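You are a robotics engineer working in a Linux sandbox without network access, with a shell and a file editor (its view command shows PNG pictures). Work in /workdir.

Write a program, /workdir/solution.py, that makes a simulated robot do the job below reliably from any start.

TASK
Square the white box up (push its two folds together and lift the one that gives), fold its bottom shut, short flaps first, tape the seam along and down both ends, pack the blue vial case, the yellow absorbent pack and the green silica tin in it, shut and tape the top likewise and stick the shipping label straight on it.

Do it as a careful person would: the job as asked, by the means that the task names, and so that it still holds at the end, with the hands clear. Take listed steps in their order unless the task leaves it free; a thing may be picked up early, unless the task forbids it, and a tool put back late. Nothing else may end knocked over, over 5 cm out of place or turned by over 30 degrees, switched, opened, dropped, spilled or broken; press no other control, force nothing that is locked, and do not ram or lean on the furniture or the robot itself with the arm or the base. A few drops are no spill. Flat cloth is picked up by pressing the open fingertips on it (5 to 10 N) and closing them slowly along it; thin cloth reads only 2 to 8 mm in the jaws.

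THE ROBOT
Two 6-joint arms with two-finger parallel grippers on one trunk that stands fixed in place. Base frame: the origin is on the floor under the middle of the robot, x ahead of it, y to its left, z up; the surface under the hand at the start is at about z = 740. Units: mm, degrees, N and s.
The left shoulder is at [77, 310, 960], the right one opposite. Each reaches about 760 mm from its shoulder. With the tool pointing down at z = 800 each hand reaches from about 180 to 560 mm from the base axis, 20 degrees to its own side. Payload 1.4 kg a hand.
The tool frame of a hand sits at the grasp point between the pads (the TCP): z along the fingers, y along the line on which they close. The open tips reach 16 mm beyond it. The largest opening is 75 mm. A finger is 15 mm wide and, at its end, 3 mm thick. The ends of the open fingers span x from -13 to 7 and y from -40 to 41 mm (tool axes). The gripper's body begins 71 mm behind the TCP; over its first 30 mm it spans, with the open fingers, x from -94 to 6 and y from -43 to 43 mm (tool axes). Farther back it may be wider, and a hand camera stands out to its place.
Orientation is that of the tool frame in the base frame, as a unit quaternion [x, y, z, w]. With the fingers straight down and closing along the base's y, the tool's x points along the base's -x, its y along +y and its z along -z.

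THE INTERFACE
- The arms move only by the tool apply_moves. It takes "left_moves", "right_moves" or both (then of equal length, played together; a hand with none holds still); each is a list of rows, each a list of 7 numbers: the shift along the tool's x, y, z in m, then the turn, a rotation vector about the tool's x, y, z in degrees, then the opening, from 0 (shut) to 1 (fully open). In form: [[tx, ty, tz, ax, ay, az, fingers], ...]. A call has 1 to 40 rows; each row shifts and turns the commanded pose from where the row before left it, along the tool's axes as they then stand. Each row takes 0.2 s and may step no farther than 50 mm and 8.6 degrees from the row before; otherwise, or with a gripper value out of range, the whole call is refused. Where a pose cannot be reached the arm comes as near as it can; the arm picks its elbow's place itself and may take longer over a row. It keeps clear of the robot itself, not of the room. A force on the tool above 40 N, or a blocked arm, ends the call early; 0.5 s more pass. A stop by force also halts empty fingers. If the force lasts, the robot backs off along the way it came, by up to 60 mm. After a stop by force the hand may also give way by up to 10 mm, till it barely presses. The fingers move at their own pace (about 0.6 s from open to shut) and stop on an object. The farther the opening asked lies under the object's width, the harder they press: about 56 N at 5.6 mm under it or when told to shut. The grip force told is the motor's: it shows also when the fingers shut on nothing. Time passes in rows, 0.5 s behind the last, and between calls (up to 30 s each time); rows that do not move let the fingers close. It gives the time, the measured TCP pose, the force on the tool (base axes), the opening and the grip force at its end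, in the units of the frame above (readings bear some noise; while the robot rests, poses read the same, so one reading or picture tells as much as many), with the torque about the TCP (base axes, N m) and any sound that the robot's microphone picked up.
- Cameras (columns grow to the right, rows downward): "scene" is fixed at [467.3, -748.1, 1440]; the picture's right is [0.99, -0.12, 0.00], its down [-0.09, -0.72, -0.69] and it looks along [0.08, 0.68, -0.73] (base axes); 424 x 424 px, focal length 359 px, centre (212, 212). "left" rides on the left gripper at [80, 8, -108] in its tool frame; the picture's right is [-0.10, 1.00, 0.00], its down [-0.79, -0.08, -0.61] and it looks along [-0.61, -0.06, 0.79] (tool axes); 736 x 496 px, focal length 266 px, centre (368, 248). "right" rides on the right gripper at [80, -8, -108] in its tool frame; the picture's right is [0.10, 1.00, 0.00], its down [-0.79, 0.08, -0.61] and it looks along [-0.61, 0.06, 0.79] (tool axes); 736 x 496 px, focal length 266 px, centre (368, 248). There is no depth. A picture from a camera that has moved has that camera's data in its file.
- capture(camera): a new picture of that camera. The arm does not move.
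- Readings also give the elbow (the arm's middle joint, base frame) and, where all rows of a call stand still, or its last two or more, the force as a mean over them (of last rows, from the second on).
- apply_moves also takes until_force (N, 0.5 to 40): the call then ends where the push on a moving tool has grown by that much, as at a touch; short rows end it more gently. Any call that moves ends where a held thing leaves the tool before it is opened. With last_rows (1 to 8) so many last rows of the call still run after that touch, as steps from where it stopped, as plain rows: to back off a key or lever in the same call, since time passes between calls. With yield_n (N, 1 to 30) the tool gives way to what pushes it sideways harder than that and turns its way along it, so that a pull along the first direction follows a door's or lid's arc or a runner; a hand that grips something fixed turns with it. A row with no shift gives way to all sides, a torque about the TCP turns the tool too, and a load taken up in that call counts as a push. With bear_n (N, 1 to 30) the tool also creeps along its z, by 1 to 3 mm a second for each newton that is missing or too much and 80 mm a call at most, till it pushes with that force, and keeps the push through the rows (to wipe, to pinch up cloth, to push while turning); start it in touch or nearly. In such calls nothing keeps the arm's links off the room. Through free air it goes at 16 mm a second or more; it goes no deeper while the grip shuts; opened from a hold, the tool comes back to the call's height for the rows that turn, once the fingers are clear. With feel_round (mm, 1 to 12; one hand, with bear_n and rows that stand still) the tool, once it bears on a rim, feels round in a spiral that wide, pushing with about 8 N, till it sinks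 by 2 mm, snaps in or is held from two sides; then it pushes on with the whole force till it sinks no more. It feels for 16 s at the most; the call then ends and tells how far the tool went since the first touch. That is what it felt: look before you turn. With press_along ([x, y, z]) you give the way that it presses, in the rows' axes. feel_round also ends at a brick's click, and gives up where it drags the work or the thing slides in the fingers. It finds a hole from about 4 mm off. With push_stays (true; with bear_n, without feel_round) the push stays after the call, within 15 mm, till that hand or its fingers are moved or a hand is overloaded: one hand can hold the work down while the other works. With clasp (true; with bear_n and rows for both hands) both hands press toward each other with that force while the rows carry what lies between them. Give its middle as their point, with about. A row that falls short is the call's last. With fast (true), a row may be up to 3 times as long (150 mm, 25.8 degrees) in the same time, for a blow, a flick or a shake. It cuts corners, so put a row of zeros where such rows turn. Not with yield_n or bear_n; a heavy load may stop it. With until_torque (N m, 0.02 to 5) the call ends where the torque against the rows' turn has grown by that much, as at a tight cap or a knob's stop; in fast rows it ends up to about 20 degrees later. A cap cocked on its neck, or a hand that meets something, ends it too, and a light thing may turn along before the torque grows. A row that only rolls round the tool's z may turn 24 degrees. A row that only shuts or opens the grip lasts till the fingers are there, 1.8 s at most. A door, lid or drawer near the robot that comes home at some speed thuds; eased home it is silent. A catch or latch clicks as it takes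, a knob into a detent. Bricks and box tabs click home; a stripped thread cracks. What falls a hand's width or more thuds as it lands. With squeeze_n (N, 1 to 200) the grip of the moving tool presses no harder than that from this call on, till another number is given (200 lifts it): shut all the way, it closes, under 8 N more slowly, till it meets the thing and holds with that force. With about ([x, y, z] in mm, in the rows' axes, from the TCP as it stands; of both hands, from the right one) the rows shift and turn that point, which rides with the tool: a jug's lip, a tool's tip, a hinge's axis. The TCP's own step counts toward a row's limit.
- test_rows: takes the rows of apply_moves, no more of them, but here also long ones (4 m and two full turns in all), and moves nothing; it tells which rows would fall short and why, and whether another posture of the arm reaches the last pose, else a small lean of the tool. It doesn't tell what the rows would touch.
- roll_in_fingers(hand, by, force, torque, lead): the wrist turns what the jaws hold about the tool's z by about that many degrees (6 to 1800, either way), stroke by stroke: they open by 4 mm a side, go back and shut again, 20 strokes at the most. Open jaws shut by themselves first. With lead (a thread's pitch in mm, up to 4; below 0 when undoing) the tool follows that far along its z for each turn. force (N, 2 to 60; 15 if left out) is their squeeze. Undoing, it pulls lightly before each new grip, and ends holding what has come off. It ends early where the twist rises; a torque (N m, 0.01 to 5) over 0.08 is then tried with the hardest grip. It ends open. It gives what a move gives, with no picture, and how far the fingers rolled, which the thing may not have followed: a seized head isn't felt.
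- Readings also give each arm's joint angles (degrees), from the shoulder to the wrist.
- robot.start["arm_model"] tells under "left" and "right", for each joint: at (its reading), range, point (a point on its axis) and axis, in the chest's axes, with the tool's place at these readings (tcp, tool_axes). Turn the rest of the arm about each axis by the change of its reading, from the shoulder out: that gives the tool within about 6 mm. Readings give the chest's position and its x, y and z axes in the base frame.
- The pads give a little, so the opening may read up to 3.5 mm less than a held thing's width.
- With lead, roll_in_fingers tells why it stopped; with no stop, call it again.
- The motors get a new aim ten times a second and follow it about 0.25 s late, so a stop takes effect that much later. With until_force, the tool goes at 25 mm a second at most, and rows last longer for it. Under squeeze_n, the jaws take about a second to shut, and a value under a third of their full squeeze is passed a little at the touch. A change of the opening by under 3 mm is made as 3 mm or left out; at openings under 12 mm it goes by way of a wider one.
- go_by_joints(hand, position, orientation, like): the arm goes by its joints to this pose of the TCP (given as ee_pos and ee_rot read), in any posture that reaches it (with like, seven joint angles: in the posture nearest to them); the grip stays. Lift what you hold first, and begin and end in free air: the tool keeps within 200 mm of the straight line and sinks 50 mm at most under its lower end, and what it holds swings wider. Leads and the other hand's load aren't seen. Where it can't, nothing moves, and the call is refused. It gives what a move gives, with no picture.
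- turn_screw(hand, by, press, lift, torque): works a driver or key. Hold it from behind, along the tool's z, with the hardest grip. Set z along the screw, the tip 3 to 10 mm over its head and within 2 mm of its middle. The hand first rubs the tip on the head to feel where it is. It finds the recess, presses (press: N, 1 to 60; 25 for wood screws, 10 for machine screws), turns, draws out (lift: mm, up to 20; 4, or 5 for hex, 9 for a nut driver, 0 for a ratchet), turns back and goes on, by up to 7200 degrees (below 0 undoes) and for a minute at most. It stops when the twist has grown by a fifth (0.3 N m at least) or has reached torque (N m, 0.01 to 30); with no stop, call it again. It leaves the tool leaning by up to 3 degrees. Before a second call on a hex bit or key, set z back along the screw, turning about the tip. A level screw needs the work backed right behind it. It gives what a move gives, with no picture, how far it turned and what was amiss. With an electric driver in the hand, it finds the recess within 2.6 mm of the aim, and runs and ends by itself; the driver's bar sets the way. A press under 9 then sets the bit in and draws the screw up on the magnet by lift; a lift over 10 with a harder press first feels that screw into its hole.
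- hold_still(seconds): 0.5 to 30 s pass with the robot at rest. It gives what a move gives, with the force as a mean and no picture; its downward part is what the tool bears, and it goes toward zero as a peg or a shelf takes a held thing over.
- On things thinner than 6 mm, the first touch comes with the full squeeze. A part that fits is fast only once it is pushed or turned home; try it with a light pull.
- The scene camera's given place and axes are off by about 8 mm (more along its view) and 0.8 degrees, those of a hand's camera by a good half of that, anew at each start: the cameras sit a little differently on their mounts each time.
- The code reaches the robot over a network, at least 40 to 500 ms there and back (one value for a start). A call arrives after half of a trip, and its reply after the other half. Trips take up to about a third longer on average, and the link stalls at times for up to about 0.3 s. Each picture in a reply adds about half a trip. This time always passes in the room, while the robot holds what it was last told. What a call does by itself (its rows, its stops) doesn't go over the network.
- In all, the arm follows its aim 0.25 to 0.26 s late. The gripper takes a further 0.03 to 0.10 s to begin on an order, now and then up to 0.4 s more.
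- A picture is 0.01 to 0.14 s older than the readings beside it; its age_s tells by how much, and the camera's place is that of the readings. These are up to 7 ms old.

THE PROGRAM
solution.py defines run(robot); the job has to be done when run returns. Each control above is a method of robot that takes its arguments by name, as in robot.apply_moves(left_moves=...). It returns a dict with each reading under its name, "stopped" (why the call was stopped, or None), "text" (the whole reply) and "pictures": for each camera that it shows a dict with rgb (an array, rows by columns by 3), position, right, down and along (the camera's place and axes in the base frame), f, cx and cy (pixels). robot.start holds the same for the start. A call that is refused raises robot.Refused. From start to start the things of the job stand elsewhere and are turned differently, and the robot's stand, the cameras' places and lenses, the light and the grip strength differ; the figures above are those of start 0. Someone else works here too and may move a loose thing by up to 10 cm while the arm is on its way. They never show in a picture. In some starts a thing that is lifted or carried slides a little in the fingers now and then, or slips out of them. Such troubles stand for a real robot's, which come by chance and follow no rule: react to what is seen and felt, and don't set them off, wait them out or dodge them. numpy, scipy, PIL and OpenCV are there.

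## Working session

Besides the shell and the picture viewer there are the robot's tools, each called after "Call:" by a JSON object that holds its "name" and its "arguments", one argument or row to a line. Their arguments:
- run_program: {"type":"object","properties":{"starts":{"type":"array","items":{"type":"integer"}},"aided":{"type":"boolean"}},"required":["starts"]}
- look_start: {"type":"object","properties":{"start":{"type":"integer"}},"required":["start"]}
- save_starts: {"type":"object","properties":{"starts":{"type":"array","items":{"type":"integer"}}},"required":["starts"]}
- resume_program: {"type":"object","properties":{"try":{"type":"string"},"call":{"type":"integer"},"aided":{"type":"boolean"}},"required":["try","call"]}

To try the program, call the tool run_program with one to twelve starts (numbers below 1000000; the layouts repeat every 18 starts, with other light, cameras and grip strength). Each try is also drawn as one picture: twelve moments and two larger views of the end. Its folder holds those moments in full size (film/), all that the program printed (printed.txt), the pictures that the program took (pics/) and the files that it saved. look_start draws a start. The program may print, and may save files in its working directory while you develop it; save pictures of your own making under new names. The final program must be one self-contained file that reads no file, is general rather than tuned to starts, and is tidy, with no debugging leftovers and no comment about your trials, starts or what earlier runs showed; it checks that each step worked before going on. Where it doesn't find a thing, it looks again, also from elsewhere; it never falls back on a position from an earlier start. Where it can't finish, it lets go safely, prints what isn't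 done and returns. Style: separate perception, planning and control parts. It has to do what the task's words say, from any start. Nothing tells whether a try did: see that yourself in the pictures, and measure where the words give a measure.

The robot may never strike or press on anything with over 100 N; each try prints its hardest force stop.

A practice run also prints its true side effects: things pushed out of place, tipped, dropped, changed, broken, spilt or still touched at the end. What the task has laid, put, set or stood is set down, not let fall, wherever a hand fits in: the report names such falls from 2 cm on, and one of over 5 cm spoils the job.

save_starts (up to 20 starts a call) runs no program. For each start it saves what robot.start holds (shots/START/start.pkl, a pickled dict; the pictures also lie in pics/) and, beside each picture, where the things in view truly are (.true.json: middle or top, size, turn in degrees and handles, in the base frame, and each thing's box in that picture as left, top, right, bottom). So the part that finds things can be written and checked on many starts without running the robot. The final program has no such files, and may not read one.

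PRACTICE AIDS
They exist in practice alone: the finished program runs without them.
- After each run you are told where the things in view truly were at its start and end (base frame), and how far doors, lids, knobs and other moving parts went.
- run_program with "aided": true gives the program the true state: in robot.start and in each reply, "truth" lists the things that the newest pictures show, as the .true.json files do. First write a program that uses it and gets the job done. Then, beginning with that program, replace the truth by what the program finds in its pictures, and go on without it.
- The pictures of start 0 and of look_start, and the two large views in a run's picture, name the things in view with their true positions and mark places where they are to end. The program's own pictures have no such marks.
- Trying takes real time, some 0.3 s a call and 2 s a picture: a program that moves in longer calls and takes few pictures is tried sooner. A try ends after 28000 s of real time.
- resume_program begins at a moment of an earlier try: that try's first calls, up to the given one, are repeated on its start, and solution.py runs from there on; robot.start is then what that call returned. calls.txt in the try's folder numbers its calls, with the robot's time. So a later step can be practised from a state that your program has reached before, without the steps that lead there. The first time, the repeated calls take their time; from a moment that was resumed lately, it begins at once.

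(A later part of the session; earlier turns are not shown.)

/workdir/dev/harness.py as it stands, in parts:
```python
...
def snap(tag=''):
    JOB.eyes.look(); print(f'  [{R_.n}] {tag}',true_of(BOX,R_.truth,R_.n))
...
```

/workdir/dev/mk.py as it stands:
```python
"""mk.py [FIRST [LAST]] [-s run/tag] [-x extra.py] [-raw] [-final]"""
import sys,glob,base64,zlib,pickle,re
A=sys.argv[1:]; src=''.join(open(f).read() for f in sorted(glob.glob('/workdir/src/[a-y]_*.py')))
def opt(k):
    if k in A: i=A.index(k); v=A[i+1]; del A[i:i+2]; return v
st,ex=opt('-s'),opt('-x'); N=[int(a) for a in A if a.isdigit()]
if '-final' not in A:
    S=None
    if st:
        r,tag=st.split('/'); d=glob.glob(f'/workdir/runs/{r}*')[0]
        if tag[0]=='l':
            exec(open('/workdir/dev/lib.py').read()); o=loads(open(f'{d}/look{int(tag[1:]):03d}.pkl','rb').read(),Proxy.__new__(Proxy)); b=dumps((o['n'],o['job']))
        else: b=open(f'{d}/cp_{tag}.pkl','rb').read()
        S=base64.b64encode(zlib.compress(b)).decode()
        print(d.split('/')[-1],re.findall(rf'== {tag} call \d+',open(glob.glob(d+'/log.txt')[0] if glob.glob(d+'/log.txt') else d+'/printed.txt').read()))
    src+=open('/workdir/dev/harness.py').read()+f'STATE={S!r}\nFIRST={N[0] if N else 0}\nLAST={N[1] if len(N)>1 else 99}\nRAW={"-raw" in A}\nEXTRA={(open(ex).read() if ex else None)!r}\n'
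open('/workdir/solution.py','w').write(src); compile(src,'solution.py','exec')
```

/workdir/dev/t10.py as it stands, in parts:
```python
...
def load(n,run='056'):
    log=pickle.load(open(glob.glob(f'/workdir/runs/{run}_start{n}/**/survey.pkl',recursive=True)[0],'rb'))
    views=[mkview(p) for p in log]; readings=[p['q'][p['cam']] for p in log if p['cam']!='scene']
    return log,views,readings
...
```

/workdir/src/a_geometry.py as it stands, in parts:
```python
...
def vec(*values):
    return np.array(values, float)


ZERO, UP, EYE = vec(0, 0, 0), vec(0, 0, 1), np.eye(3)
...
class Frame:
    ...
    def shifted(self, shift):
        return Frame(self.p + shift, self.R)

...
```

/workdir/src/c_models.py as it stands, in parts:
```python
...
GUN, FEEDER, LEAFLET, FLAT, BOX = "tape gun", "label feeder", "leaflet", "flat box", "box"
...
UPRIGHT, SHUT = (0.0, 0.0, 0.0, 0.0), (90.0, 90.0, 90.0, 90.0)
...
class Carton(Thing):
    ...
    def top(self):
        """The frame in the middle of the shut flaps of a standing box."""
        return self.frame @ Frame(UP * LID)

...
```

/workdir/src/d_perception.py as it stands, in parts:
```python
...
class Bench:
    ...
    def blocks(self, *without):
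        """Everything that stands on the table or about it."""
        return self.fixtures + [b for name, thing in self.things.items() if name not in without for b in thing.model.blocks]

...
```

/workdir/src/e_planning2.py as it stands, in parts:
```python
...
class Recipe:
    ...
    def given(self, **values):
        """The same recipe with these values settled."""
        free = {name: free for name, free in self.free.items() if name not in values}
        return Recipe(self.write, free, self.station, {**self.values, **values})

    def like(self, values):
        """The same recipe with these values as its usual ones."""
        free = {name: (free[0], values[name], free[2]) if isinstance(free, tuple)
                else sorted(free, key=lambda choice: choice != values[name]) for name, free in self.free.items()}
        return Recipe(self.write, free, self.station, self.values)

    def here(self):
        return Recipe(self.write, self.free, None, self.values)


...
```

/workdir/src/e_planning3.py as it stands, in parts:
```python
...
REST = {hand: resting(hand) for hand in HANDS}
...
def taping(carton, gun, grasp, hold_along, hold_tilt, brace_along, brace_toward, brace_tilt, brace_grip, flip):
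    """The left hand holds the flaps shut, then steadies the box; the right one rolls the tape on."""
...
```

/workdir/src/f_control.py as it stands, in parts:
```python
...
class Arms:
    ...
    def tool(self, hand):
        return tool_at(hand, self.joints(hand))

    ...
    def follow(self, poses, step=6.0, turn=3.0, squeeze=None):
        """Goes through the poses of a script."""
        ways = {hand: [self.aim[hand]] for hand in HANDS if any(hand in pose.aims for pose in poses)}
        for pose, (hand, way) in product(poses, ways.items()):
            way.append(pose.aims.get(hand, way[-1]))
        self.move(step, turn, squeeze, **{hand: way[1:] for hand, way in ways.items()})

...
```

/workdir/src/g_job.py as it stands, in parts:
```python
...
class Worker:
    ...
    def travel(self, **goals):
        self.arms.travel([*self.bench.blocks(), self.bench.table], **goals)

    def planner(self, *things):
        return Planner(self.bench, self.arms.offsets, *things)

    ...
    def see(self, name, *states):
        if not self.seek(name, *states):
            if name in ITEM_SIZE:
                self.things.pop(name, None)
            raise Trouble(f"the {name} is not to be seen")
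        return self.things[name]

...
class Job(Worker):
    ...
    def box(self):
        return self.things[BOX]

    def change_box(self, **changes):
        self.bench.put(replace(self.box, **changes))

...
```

```bash
cd /workdir && export OMP_NUM_THREADS=1 && cat > dev/x1.py <<'E'
J=JOB; A=J.arms
gun,grasp=A.load['right']
plan=J.planner(J.box,gun).plan(taping.given(grasp=grasp).here())
recipe=taping.given(grasp=grasp.shifted(3*UP)).like(plan.values).here()
plan=J.planner(J.box,gun).plan(recipe); top=J.box.top
for FORCE,SIDEWAYS,BRACE in ((1.7,0,1),(1,-9,1),(1,0,0.45)):
  print('---',FORCE,SIDEWAYS,BRACE)
  script=recipe.given(**plan.values)(J.box,gun)
  J.travel(**script['ready'][0].aims)
  for name,poses in script.items():
    for p in poses:
        if name=='brace': p.aims['left']=p.aims['left']._replace(push=p.aims['left'].push*BRACE)
        if name=='finish': a=p.aims['right']; p.aims['right']=a._replace(push=a.push*vec(1,1,FORCE),tool=a.tool.shifted(SIDEWAYS*top.R[:,1]))
    if name=='swap': A.travel(J.bench.blocks(BOX)+poses[0].worked.blocks,left=poses[0].aims['left'])
    elif name=='finish':
        A.follow(poses[:2],4); snap('mid'); A.follow(poses[2:],4)
    else: A.follow(poses,8 if name in ("ready","let go","brace","leave") else 4)
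  J.change_box(flaps=SHUT,in_doubt=()); J.travel(left=REST['left']); J.see(BOX)
E
python dev/mk.py 99 99 -s 104_start26/l413 -x dev/x1.py
```

```text
104_start26 []
```

Call:
{"name": "resume_program", "arguments": {
  "try": "104_start26",
  "call": 413,
  "aided": true
}}

```text
start 26: the program ran to its end; ended at 1133 s after 44 calls; force stops 0; side effects: parcel gun is still touched; picture: runs/108_start26/film.png
truly, at the start (base frame, mm): blue vial case middle [363.0, 235.0, 759.0], turned -110.0 degrees; white box inside top [422.0, 5.0, 818.0], turned -112.0 degrees; yellow absorbent pack middle [465.0, 426.0, 755.0], turned -24.0 degrees; green silica tin middle [313.0, -290.0, 758.0], turned -86.0 degrees; shipping label middle [485.0, 254.0, 815.0], turned -72.0 degrees; white box back bottom flap middle [325.0, -118.0, 751.0], turned to 0.0 degrees (shut 90.0, open 0.0); white box right bottom flap middle [316.0, -152.0, 744.0], turned to -0.0 degrees (shut 90.0, open 0.0); white box front bottom flap middle [381.0, 22.0, 742.0], turned to 0.0 degrees (shut 90.0, open 0.0); label feeder middle [510.0, 262.0, 777.0], turned -72.0 degrees; white box left bottom flap middle [398.0, 53.0, 748.0], turned to 0.0 degrees (shut 90.0, open 0.0); white box back wall middle [408.0, -151.0, 751.0], turned to 178.0 degrees (shut 90.0, open 0.0); white box right wall middle [395.0, -183.0, 744.0], turned to 2.0 degrees (shut 90.0, open 0.0); white box left wall middle [477.0, 21.0, 748.0], turned to 2.0 degrees (shut 90.0, open 0.0); white box back top flap middle [490.0, -184.0, 751.0], turned to 0.0 degrees (shut 90.0, open 0.0); white box right top flap middle [474.0, -215.0, 744.0], turned to -0.0 degrees (shut 90.0, open 0.0); white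 box front top flap middle [546.0, -44.0, 742.0], turned to 0.0 degrees (shut 90.0, open 0.0)
truly, at the end (base frame, mm): white box middle [441.0, -257.0, 866.0], turned -43.0 degrees; blue vial case middle [363.0, 235.0, 759.0], turned -110.0 degrees; white box inside top [494.0, -201.0, 911.0], turned -43.0 degrees; yellow absorbent pack middle [465.0, 426.0, 755.0], turned -24.0 degrees; green silica tin middle [313.0, -290.0, 758.0], turned -86.0 degrees; shipping label middle [485.0, 254.0, 815.0], turned -72.0 degrees; red tape gun middle [356.0, -77.0, 1110.0], turned -37.0 degrees; white box left bottom flap middle [441.0, -152.0, 913.0], turned to 90.2 degrees (shut 90.0, open 0.0); label feeder middle [510.0, 262.0, 777.0], turned -72.0 degrees; white box left wall middle [413.0, -126.0, 866.0], turned to 89.2 degrees (shut 90.0, open 0.0); white box front bottom flap middle [468.0, -229.0, 917.0], turned to 90.3 degrees (shut 90.0, open 0.0); white box back bottom flap middle [522.0, -174.0, 916.0], turned to 90.3 degrees (shut 90.0, open 0.0); white box back wall middle [548.0, -147.0, 866.0], turned to 90.8 degrees (shut 90.0, open 0.0); white box right bottom flap middle [549.0, -252.0, 913.0], turned to 90.1 degrees (shut 90.0, open 0.0); white box left top flap middle [413.0, -126.0, 781.0], turned to -0.5 degrees (shut 90.0, open 0.0); white box back top flap middle [544.0, -151.0, 777.0], turned to 8.9 degrees (shut 90.0, open 0.0)
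truly, parts that move: white box back bottom flap turns from 90 (shut) to 0 (open) degrees: 0 at the start, 0 to 90.3 on the way, 90.3 at the end; white box right bottom flap turns from 90 (shut) to 0 (open) degrees: -0 at the start, -0 to 90.2 on the way, 90.1 at the end; white box front bottom flap turns from 90 (shut) to 0 (open) degrees: 0 at the start, 0 to 90.3 on the way, 90.3 at the end; white box left bottom flap turns from 90 (shut) to 0 (open) degrees: 0 at the start, 0 to 90.3 on the way, 90.2 at the end; white box back wall turns from 90 (shut) to 0 (open) degrees: 178 at the start, 90.8 to 178 on the way, 90.8 at the end; white box right wall turns from 90 (shut) to 0 (open) degrees: 2 at the start, 2 to 89.2 on the way, 89.2 at the end; white box left wall turns from 90 (shut) to 0 (open) degrees: 2 at the start, 2 to 89.2 on the way, 89.2 at the end; white box back top flap turns from 90 (shut) to 0 (open) degrees: 0 at the start, 0 to 18.8 on the way, 8.9 at the end
 taping  w0.3 1s  
 taping  w0.3 0s  
--- 1.7 0 1
  [417] heard rip, rip, rip stopped None
  [419] heard rip, rip, rip stopped None
  [422] heard rip stopped None
  [423] heard rip, rip stopped None
  [427] mid (502,-188,135) z864 tip178 wall89 bb90 fb90 rb90 ft-7 lb90
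  [428] heard snap stopped None
  [435] box (494,-186,138) tip0 lean0 [90,90,90,90] T (491,-199,135) z866 tip180 wall91 bb90 fb90 rb90 lb90 bt8 1s
--- 1 -9 1
  [439] heard rip, rip, rip stopped None
  [441] heard rip, rip, rip stopped None
  [445] heard rip, rip, rip, rip stopped None
  [446] heard rip, rip stopped None
  [449] mid (504,-190,136) z864 tip178 wall89 bb90 fb90 rb90 ft-6 lb90
  [450] heard rip stopped None
  [451] heard rip stopped None
  [452] heard rip, snap stopped None
  [457] box (498,-190,138) tip0 lean0 [90,90,90,90] T (494,-202,136) z866 tip180 wall91 bb90 fb90 rb90 lb90 bt9 1s
--- 1 0 0.45
ERR Trouble('the left hand cannot reach its goal') ['<module>:9', 'travel:2301', 'travel:2180', '_routes:2208', '_routes:2196']
== err call 457 t=1132
```

```bash
cd /workdir && wc -l src/*.py && cat src/g_job.py
```

```text
   209 src/a_geometry.py
    86 src/b_shapes.py
   298 src/c_models.py
   614 src/d_perception.py
   113 src/e_planning.py
   236 src/e_planning2.py
   510 src/e_planning3.py
   204 src/f_control.py
   537 src/g_job.py
  2807 total


# ======================================================================================
# The job
# ======================================================================================

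# Postures of the left arm from which its camera sees the table; the right arm mirrors them.
SURVEY = ((-29, -42, 145, 18, 24, -59), (-53, -42, 149, 23, -53, 20), (-25, 15, 95, 50, 0, -25),
          (14, 10, 95, 58, 0, 0), (16, 10, 104, 29, 63, 99), (-55, -15, 111, 70, -19, 95),
          (30, 30, 103, 62, 60, -81), (-10, -25, 125, 45, 10, 0))
LOOKOUTS = (SURVEY[7], SURVEY[0], SURVEY[1], SURVEY[3])
UNKNOWN_TABLE = [block((900, 0, 790), (1280, 2000, 100)), block((900, 0, 900), (520, 2000, 400))]


class Worker:
    """Looks, makes room, and picks things up and puts them down."""

    def __init__(self, robot):
        self.arms = Arms(robot)
        self.eyes = Eyes(robot, self.arms)
        self.bench = Bench()
        self.things = self.bench.things
        self.homes = {}
        self.movable = set(ITEM_SIZE)

    @property
    def free_hands(self):
        return [hand for hand in HANDS if not self.arms.load[hand]]

    def travel(self, **goals):
        self.arms.travel([*self.bench.blocks(), self.bench.table], **goals)

    def planner(self, *things):
        return Planner(self.bench, self.arms.offsets, *things)

    def survey(self):
        for hand in HANDS:
            self.arms.anchor(hand)
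        views, readings = [], []
        for posture in SURVEY:
            self.arms.travel(TRUNK + UNKNOWN_TABLE, **postured(posture, HANDS))
            views += self.eyes.look(*(CAMERAS if posture in LOOKOUTS[::2] else HANDS))
            readings += [self.arms.readings(hand) for hand in HANDS]
        self.eyes.calibrate(views, readings, self.bench)
        for name in (FLAT, *LOOSE):
            if name not in self.things:
                self.see(name)

    def lookouts(self):
        """Gives the views from where the hands are, and then those from one place after another."""
        yield self.eyes.look()
        for posture in LOOKOUTS:
            self.travel(**postured(posture, self.free_hands))
            yield self.eyes.look()

    def glance(self, name, views, *states):
        """Looks for a thing in some views, and tells whether it was found."""
        self.bench.review(views, name)
        return self.bench.find(name, views, states)

    def seek(self, name, *states):
        return any(self.glance(name, views, *states) for views in accumulate(self.lookouts()))

    def see(self, name, *states):
        if not self.seek(name, *states):
            if name in ITEM_SIZE:
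                self.things.pop(name, None)
            raise Trouble(f"the {name} is not to be seen")
        return self.things[name]

    def shown_as(self, colour, points):
        """The share of some points that are seen to have a colour."""
        for views in self.lookouts():
            share = share_coloured(points, colour, views, self.bench.blocks())
            if share is not None:
                return share
        raise Trouble("the work is not to be seen")

    def make_room(self, recipe, name, *also):
        """Moves what has to be moved for a recipe, and gives it with all its values settled."""
        content_with = AMPLE
        for _ in range(7):
            plan = self.planner(*(self.things[one] for one in (name, *also))).plan(recipe, self.movable, content_with)
            if plan.in_the_way:
                self.set_aside(plan.in_the_way[0], plan.script.sweep)
            elif plan.place:
                self.shift(name, plan.place)
                content_with = BEARABLE - 1
            else:
                return recipe.given(**plan.values)
            recipe = recipe.like(plan.values)
        raise Trouble(f"no room can be made to work on the {name}")

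    def prepare(self, recipe, *names):
        """Takes the hands to the first pose of a recipe, and gives it settled for the things as seen from there."""
        for _ in range(4):
            settled = self.make_room(recipe, *names)
            before = [self.things[name] for name in names]
            self.travel(**settled(*before)["ready"][0].aims)
            if not has_moved(before[-1], self.see(names[-1])):
                self.travel(**settled(*(self.things[name] for name in names))["ready"][0].aims)
                return settled
        raise Trouble(f"the {names[-1]} does not stay where it is")

    def script(self, recipe, *names):
        return self.prepare(recipe, *names)(*(self.things[name] for name in names))

    def shift(self, name, goal):
        script = self.script((dragging if name == FLAT else shifting).given(goal=goal), name)
        self.arms.follow(script["take"], 5)
        self.arms.follow(script["shift"], 7, 2)
        self.bench.put(self.things[name].at(goal))
        self.arms.follow(script["leave"])
        self.see(name)

    def pick_up(self, name, hand, script):
        thing = self.things[name]
        self.arms.follow(script["near"], 10)
        if self.bench.find(name, self.eyes.look(hand, "scene")) and has_moved(thing, self.things[name]):
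            raise Trouble(f"the {name} has been moved")
        self.arms.follow(script["take"], 10)
        self.arms.grip(thing.holding.squeeze, **{hand: 0.0})
        if not self.grips(hand, thing):
            raise Trouble(f"the {name} is not in the fingers")
        self.homes.setdefault(name, thing.place)
        self.arms.load[hand] = Load(thing, script.grasp)
        del self.things[name]
        self.arms.follow(script["lift"], 10)
        self.check_hold(hand)

    def grips(self, hand, thing):
        return abs(self.arms.width(hand) - thing.holding.width) < 7

    def check_hold(self, hand):
        thing = self.arms.load[hand].thing
        if not self.grips(hand, thing):
            raise Trouble(f"the {thing.name} has slipped from the fingers")

    def put_down(self, hand, place):
        """Sets what a hand carries down from just above a place, and lets go of it."""
        thing, grasp = self.arms.load[hand]
        self.arms.move(5, **{hand: place @ grasp})
        self.arms.load[hand] = None
        self.bench.put(thing.at(place))
        self.arms.grip(**{hand: thing.holding.opening})
        self.arms.move(12, **{hand: (place @ grasp).backed(75)})

    def move_thing(self, name, hand, recipe, *beside):
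        script = self.script(recipe, *beside, name)
        self.pick_up(name, hand, script)
        self.arms.follow(script["carry"], 20, 5)
        self.put_down(hand, script.result.place)
        self.see(name)

    def set_aside(self, name, sweep):
        """Moves an item out of the way of a sweep, or at least to where it can be gripped."""
        item, hand = self.things[name], nearer_hand(self.things[name])
        self.movable.discard(name)
        try:
            self.move_thing(name, hand, setting_aside.given(hand=hand, spot=self.planner(item).free_spot(hand, sweep)))
        except NoRoom:
            script = self.script(drawing_in.given(hand=nearer_hand(self.things[name])), name)
            self.bench.put(script.result)
            self.arms.follow(script["draw"], 5)
            self.see(name)
        finally:
            self.movable.add(name)

    def put_back(self, hand):
        """Sets what a hand carries down where it was taken from."""
        thing, grasp = self.arms.load[hand]
        self.travel(**{**REST, hand: (thing.place @ grasp).raised(60)})
        self.check_hold(hand)
        self.put_down(hand, thing.place)

    def let_go(self):
        """Frees both hands after a mishap and takes them to rest."""
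        self.arms.relax(*HANDS)
        for hand in HANDS:
            if self.arms.load[hand] and not self.grips(hand, self.arms.load[hand].thing):
                self.arms.load[hand] = None
        for hand in self.free_hands:
            with suppress(Trouble):
                self.arms.withdraw(hand)
        for hand in HANDS:
            if self.arms.load[hand] and self.arms.load[hand].thing.name != LABEL:
                self.put_back(hand)
        self.travel(**REST)


def postured(posture, hands):
    return {hand: Aim(tool_at(hand, mirrored(hand, posture)), 1.0) for hand in hands}


def has_moved(before, after, by=16, turned_by=8):
    distance, angle = before.place.apart(after.place)
    return distance > by or before.on_side != after.on_side or not before.is_round and angle > turned_by


def nearer_hand(thing):
    return "left" if thing.place.p[1] > 0 else "right"


ATTEMPTS = 5


class Job(Worker):
    """The steps of the task. Each can be taken up again from the state in which a mishap has left it."""

    def __init__(self, robot):
        super().__init__(robot)
        self.packed = {}

    def steps(self):
        return [("find the things", self.survey),
                ("square the box up", self.square_up),
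                ("stand the box on end", self.stand_up),
                ("fold the bottom's short flaps in", self.fold_short),
                ("shut and tape the bottom", self.shut_and_tape),
                ("turn the box over", self.turn_over),
                *((f"pack the {name}", partial(self.pack, name)) for name in STOWAGE),
                ("fold the top's short flaps in", self.fold_short),
                ("shut and tape the top", self.shut_and_tape),
                ("put the tape gun back", self.return_gun),
                ("stick the label on", self.stick_label)]

    def persist(self, step):
        for attempt in range(ATTEMPTS):
            try:
                if attempt and self.things:
                    self.recover()
                return step()
            except Trouble as trouble:
                print(f"A try failed, as {trouble}.")
        raise Trouble(f"{ATTEMPTS} tries in a row failed")

    def recover(self):
        """Frees the hands and finds out how the box stands and where things that were lost now are."""
        self.let_go()
        if FLAT in self.things and not self.seek(FLAT):
            self.bench.put(Carton(BOX, self.things.pop(FLAT).place @ lying(30), tip=90.0, lean=60.0))
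        if BOX in self.things:
            self.see(BOX, *self.box.upsets)
        if GUN not in self.things:
            self.see(GUN)
        for name in set(ITEM_SIZE) - set(self.things) - set(self.packed):
            if self.seek(name) and BOX in self.things:
                if self.box.surrounds(self.things[name]):
                    self.packed[name] = self.things.pop(name)

    @property
    def box(self):
        return self.things[BOX]

    def change_box(self, **changes):
        self.bench.put(replace(self.box, **changes))

    def tip_of(self, hand):
        return self.arms.tool(hand) @ self.arms.aim[hand].at

    def lift_fold(self):
        """Brings the fold of the flat box half way up, and gives the script by which that goes on."""
        recipe = self.prepare(opening.given(height=UPPER_LAYER), FLAT)
        flat, height, wanted = self.things[FLAT], UPPER_LAYER + 2, UPPER_LAYER
        self.arms.follow(recipe(flat)["sound"], 4)
        table = self.tip_of("right")[2]
        for _ in range(14):
            script = recipe(flat, height=height)
            self.arms.follow(script["take"], 4)
            reached, span = self.tip_of("right")[2] - table, self.tip_of("left") - self.tip_of("right")
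            if self.arms.pushing("right") @ unit(span) < 5:
                self.arms.move(8, left=script["take"][0].aims["left"], right=script["ready"][0].aims["right"])
                height, wanted = height - 3, wanted - 0.7
                continue
            if -1.3 < reached - wanted < 0.8:
                self.arms.follow(script["lift"], 5)
                if np.linalg.norm(self.tip_of("left") - self.tip_of("right")) < np.linalg.norm(span) - 9:
                    self.things.pop(FLAT)
                    return script
                self.arms.follow(script["lift"][-2:2:-1] + script["take"][-1:], 5)
                wanted += 1.0
            self.arms.follow(script["take"][-2::-1], 5)
            height += wanted - reached
        raise Trouble("the fold does not give")

    def square_up(self):
        if FLAT in self.things:
            script = self.lift_fold()
        elif self.box.lean > 30:
            script = self.script(opening.given(height=-6).here(), BOX)
            self.arms.follow(script["sound"][:1] + script["take"] + script.get("lift", []), 4)
        else:
            return
        self.bench.put(script.result)
        self.arms.follow(script["raise"] + script["clear"], 5)
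        self.travel(left=REST["left"])
        self.arms.follow(script["over"], 6)
        if self.see(BOX, *self.box.upsets[2:]).lean > 30:
            raise Trouble("the box has sprung back too far")

    def stand_up(self):
        self.square_up()
        if self.box.tip == 0:
            return
        recipe = self.prepare(standing_up, BOX)
        script = recipe(self.box, sole=12)
        self.arms.follow(script["take"], 8)
        self.arms.grip(25, left=0.0, right=0.0)
        self.arms.follow(script["turn"], 8, 2.5)
        self.arms.follow(script["rest"], 3)
        hanging = self.arms.borne()
        for sole in np.arange(8, -6, -1.5):
            script = recipe(self.box, sole=sole)
            self.arms.follow(script["rest"], 3)
            if self.arms.borne() - hanging > 7:
                break
        self.arms.grip(3, left=0.0, right=0.0)
        self.arms.follow(script["swing"], 3)
        before = self.box
        self.bench.put(script.result)
        self.arms.grip(left=0.5, right=0.5)
        self.arms.follow(script["leave"], 10)
        if self.see(BOX, before).tip != 0:
            raise Trouble("the box has not stood up")

    def lay_down(self):
        script, before = self.script(laying_down, BOX), self.box
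        self.arms.follow(script["take"], 4)
        self.arms.follow(script["turn"], 6)
        self.bench.put(script.result)
        self.arms.follow(script["leave"], 4)
        if self.see(BOX, before).tip != 90:
            raise Trouble("the box has not lain down")

    def turn_over(self):
        if not self.box.bottom_shut:
            self.change_box(tip=180.0, lean=0.0, flaps=UPRIGHT, bottom_shut=True)
        if self.box.tip == 180:
            self.lay_down()
        self.stand_up()

    def bend(self, recipe, hand, flap):
        script = self.script(recipe.given(hand=hand, flap=flap), BOX)
        self.bench.put(script.result)
        self.arms.follow(script["take"], 10)
        self.arms.follow(script["bend"], 6, 4, squeeze=25)
        self.arms.follow(script["leave"], 12)

    def least_folded(self, flaps):
        """The smallest angle by which some flaps are seen to be folded in, once the hands are out of the way."""
        self.change_box(in_doubt=flaps)
        self.travel(**REST)
        self.see(BOX)
        return min(self.box.flaps[flap] for flap in flaps)

    def push_flaps(self, recipe):
        script = self.script(recipe, BOX)
        self.change_box(in_doubt=script.result.in_doubt)
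        self.arms.follow(script["fold"], 6, 4)
        self.bench.put(script.result)
        self.arms.follow(script["leave"], 10, 4)
        return self.least_folded(script.result.in_doubt)

    def bend_short(self):
        for hand, flap in zip(HANDS, SHORT_FLAPS):
            if self.box.flaps[flap] < 10:
                self.bend(bending_short, hand, flap)
        return self.least_folded(SHORT_FLAPS)

    def fold_short(self):
        """Short flaps that will not bend are caught on a long one that leans in, so those are splayed."""
        self.make_room(folding_short, BOX)
        if self.bend_short() < 7:
            for flap in LONG_FLAPS:
                self.bend(splaying, "left", flap)
            self.bend_short()
        if self.push_flaps(folding_short) < 70:
            raise Trouble("a short flap has sprung back too far")
        self.bench.put(self.box.folded(90, *SHORT_FLAPS))

    def fold_long(self):
        for flap in LONG_FLAPS:
            if self.box.flaps[flap] < 20:
                self.bend(bending_long, "left", flap)
        if self.push_flaps(folding_long) < 36:
            raise Trouble("a long flap has sprung back too far")

    def shut_and_tape(self):
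        if GUN not in self.homes:
            self.move_thing(GUN, "right", parking_gun)
        self.make_room(taping.given(grasp=WORKING_GRASP), BOX, GUN)
        if min(self.box.flaps[2:]) < 36:
            self.fold_long()
            self.make_room(taping.given(grasp=WORKING_GRASP), BOX, GUN)
        self.take_gun()
        self.tape()
        self.put_back("right")
        self.see(GUN)
        box = self.see(BOX).frame
        if self.shown_as("orange", box @ SEAM) < 0.8 or self.shown_as("orange", box @ TAIL) < 0.3:
            self.bench.put(self.box.expected(65, *LONG_FLAPS))
            raise Trouble("the tape does not cover the seam")

    def take_gun(self):
        try:
            script = self.script(taking_gun, GUN)
        except NoRoom:
            self.move_thing(GUN, "right", parking_gun)
            script = self.script(taking_gun, GUN)
        self.pick_up(GUN, "right", script)

    def check_box(self, views):
        before = self.box
        if not self.bench.find(BOX, views) or has_moved(before, self.box):
            raise Trouble("the box has been moved")

    def true_grasp(self):
        """The grasp of the gun, corrected across the seam by how the left hand's camera sees its tape."""
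        grasp = self.arms.load["right"].grasp
        if slide_in_jaws(self.arms.tool("right") @ grasp.inverse @ Frame(HUB), *self.eyes.look("right")) > 11:
            raise Trouble("the tape gun has slid in the fingers")
        view = self.eyes.look("left", hiding=["left"])
        self.check_box(view + self.eyes.look("scene"))
        held = self.arms.aim["right"].tool @ grasp.inverse
        off = fit_across(LOOSE_TAPE.at(held), held.R[:, 2], view, self.box.model.blocks)
        if off is None:
            raise Trouble("the tape is not to be seen in the gun")
        return grasp.shifted(-off * UP)

    def tape(self):
        gun, grasp = self.arms.load["right"]
        plan = self.planner(self.box, gun).plan(taping.given(grasp=grasp).here())
        self.travel(**plan.script["ready"][0].aims)
        self.check_hold("right")
        recipe = taping.given(grasp=self.true_grasp()).like(plan.values).here()
        script = self.planner(self.box, gun).plan(recipe).script
        self.change_box(in_doubt=LONG_FLAPS)
        for name, poses in script.items():
            if name == "swap":
                self.arms.travel(self.bench.blocks(BOX) + poses[0].worked.blocks, left=poses[0].aims["left"])
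            else:
                self.arms.follow(poses, 8 if name in ("ready", "let go", "brace", "leave") else 4)
            if name == "wall" and "rip" not in self.arms.heard:
                raise Trouble("the tape has not taken hold on the end wall")
        self.change_box(flaps=SHUT, in_doubt=())

    def return_gun(self):
        home = self.things[GUN].at(self.homes[GUN])
        if has_moved(home, self.things[GUN]):
            self.move_thing(GUN, "right", returning_gun.given(home=home.place), BOX)
        if has_moved(home, self.things[GUN], 30, 15):
            raise Trouble("the tape gun is not back in its place")

    def prepare_packing(self, name):
        """An item that cannot be gripped in a way that suits the box is first laid elsewhere."""
        base = self.packed[CASE].size[2] if name == TIN else 0
        for _ in range(3):
            try:
                return self.prepare(packing.given(hand=nearer_hand(self.things[name]), base=base), BOX, name)
            except NoRoom:
                self.set_aside(name, bulk(self.box.model))
        raise NoRoom(f"there is no room to pack the {name}")

    def carry_in(self, name):
        recipe = self.prepare_packing(name)
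        item, hand = self.things[name], recipe.values["hand"]
        script = recipe(self.box, item)
        self.pick_up(name, hand, script)
        self.travel(**{hand: script["above"][0].aims[hand]._replace(grip=0.0)})
        self.check_hold(hand)
        self.check_box(self.eyes.look())
        script = recipe(self.box, item)
        way_in = [pose.aims[hand]._replace(grip=0.0) for pose in script["above"] + script["lower"]]
        self.arms.move(10, **{hand: way_in[:-1]})
        self.arms.move(5, **{hand: way_in[-1]})
        self.arms.load[hand], self.packed[name] = None, item
        self.arms.grip(**{hand: script["leave"][0].aims[hand].grip})
        self.arms.follow(script["leave"], 12)

    def pack(self, name):
        if name in self.things:
            self.carry_in(name)
        view = self.eyes.look(self.prepare(peering, BOX).values["hand"])
        if (share_coloured(self.box.frame @ INSIDE, MODELS[name].colours[0], view, ()) or 0) < 0.02:
            self.packed.pop(name, None)
            raise Trouble(f"the {name} is not to be seen in the box")
        self.packed.setdefault(name, Item(name, self.box.place))

    def peel_label(self):
        recipe = self.make_room(peeling, FEEDER)
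        self.make_room(labelling.given(grasp=recipe(self.things[FEEDER]).grasp), BOX)
        script = self.script(peeling.like(recipe.values).given(flipped=recipe.values["flipped"]), FEEDER)
        feeder = self.things[FEEDER].place
        self.arms.follow(script["take"], 5)
        self.arms.grip(left=0.0)
        if self.arms.width("left") > 1.5:
            raise Trouble("the fingers have caught the feeder's edge")
        self.arms.follow(script["peel"], 5)
        if (share_coloured(feeder @ LABEL_BED, "pale", self.eyes.look("left"), ()) or 0) > 0.35:
            raise Trouble("the label has not come off the feeder")
        self.bench.put(Thing(BARE_FEEDER, self.things.pop(FEEDER).place))
        self.arms.load["left"] = Load(Thing(LABEL, feeder), script.grasp)

    def lay_label(self):
        script = self.script(labelling.given(grasp=self.arms.load["left"].grasp).here(), BOX)
        self.arms.load["left"] = None
        self.arms.follow(script["lay"], 4)
        self.arms.follow(script["press"], 6)
        self.arms.follow(script["let go"], 4)
        self.travel(**script["away"][0].aims)
        self.arms.follow(script["dab"], 14)
        self.travel(**REST)

    def stick_label(self):
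        if FEEDER in self.things:
            self.peel_label()
        if self.arms.load["left"]:
            self.lay_label()
        box = self.see(BOX).frame
        if all(self.shown_as("orange", box @ (UNDER_LABEL * vec(1, half, 1))) > 0.15 for half in (-1, 1)):
            raise Trouble("the label is not where it should be on the box")


def run(robot):
    job = Job(robot)
    steps = job.steps()
    try:
        while steps:
            job.persist(steps[0][1])
            steps.pop(0)
    except Exception as failure:
        print(f"Giving up, as {failure}. Not done: " + "; ".join(what for what, _ in steps) + ".")
        for tidy in (job.let_go, job.return_gun) if job.homes.get(GUN) else (job.let_go,):
            with suppress(Exception):
                tidy()
    else:
        print("The box is packed, taped and labelled.")
```

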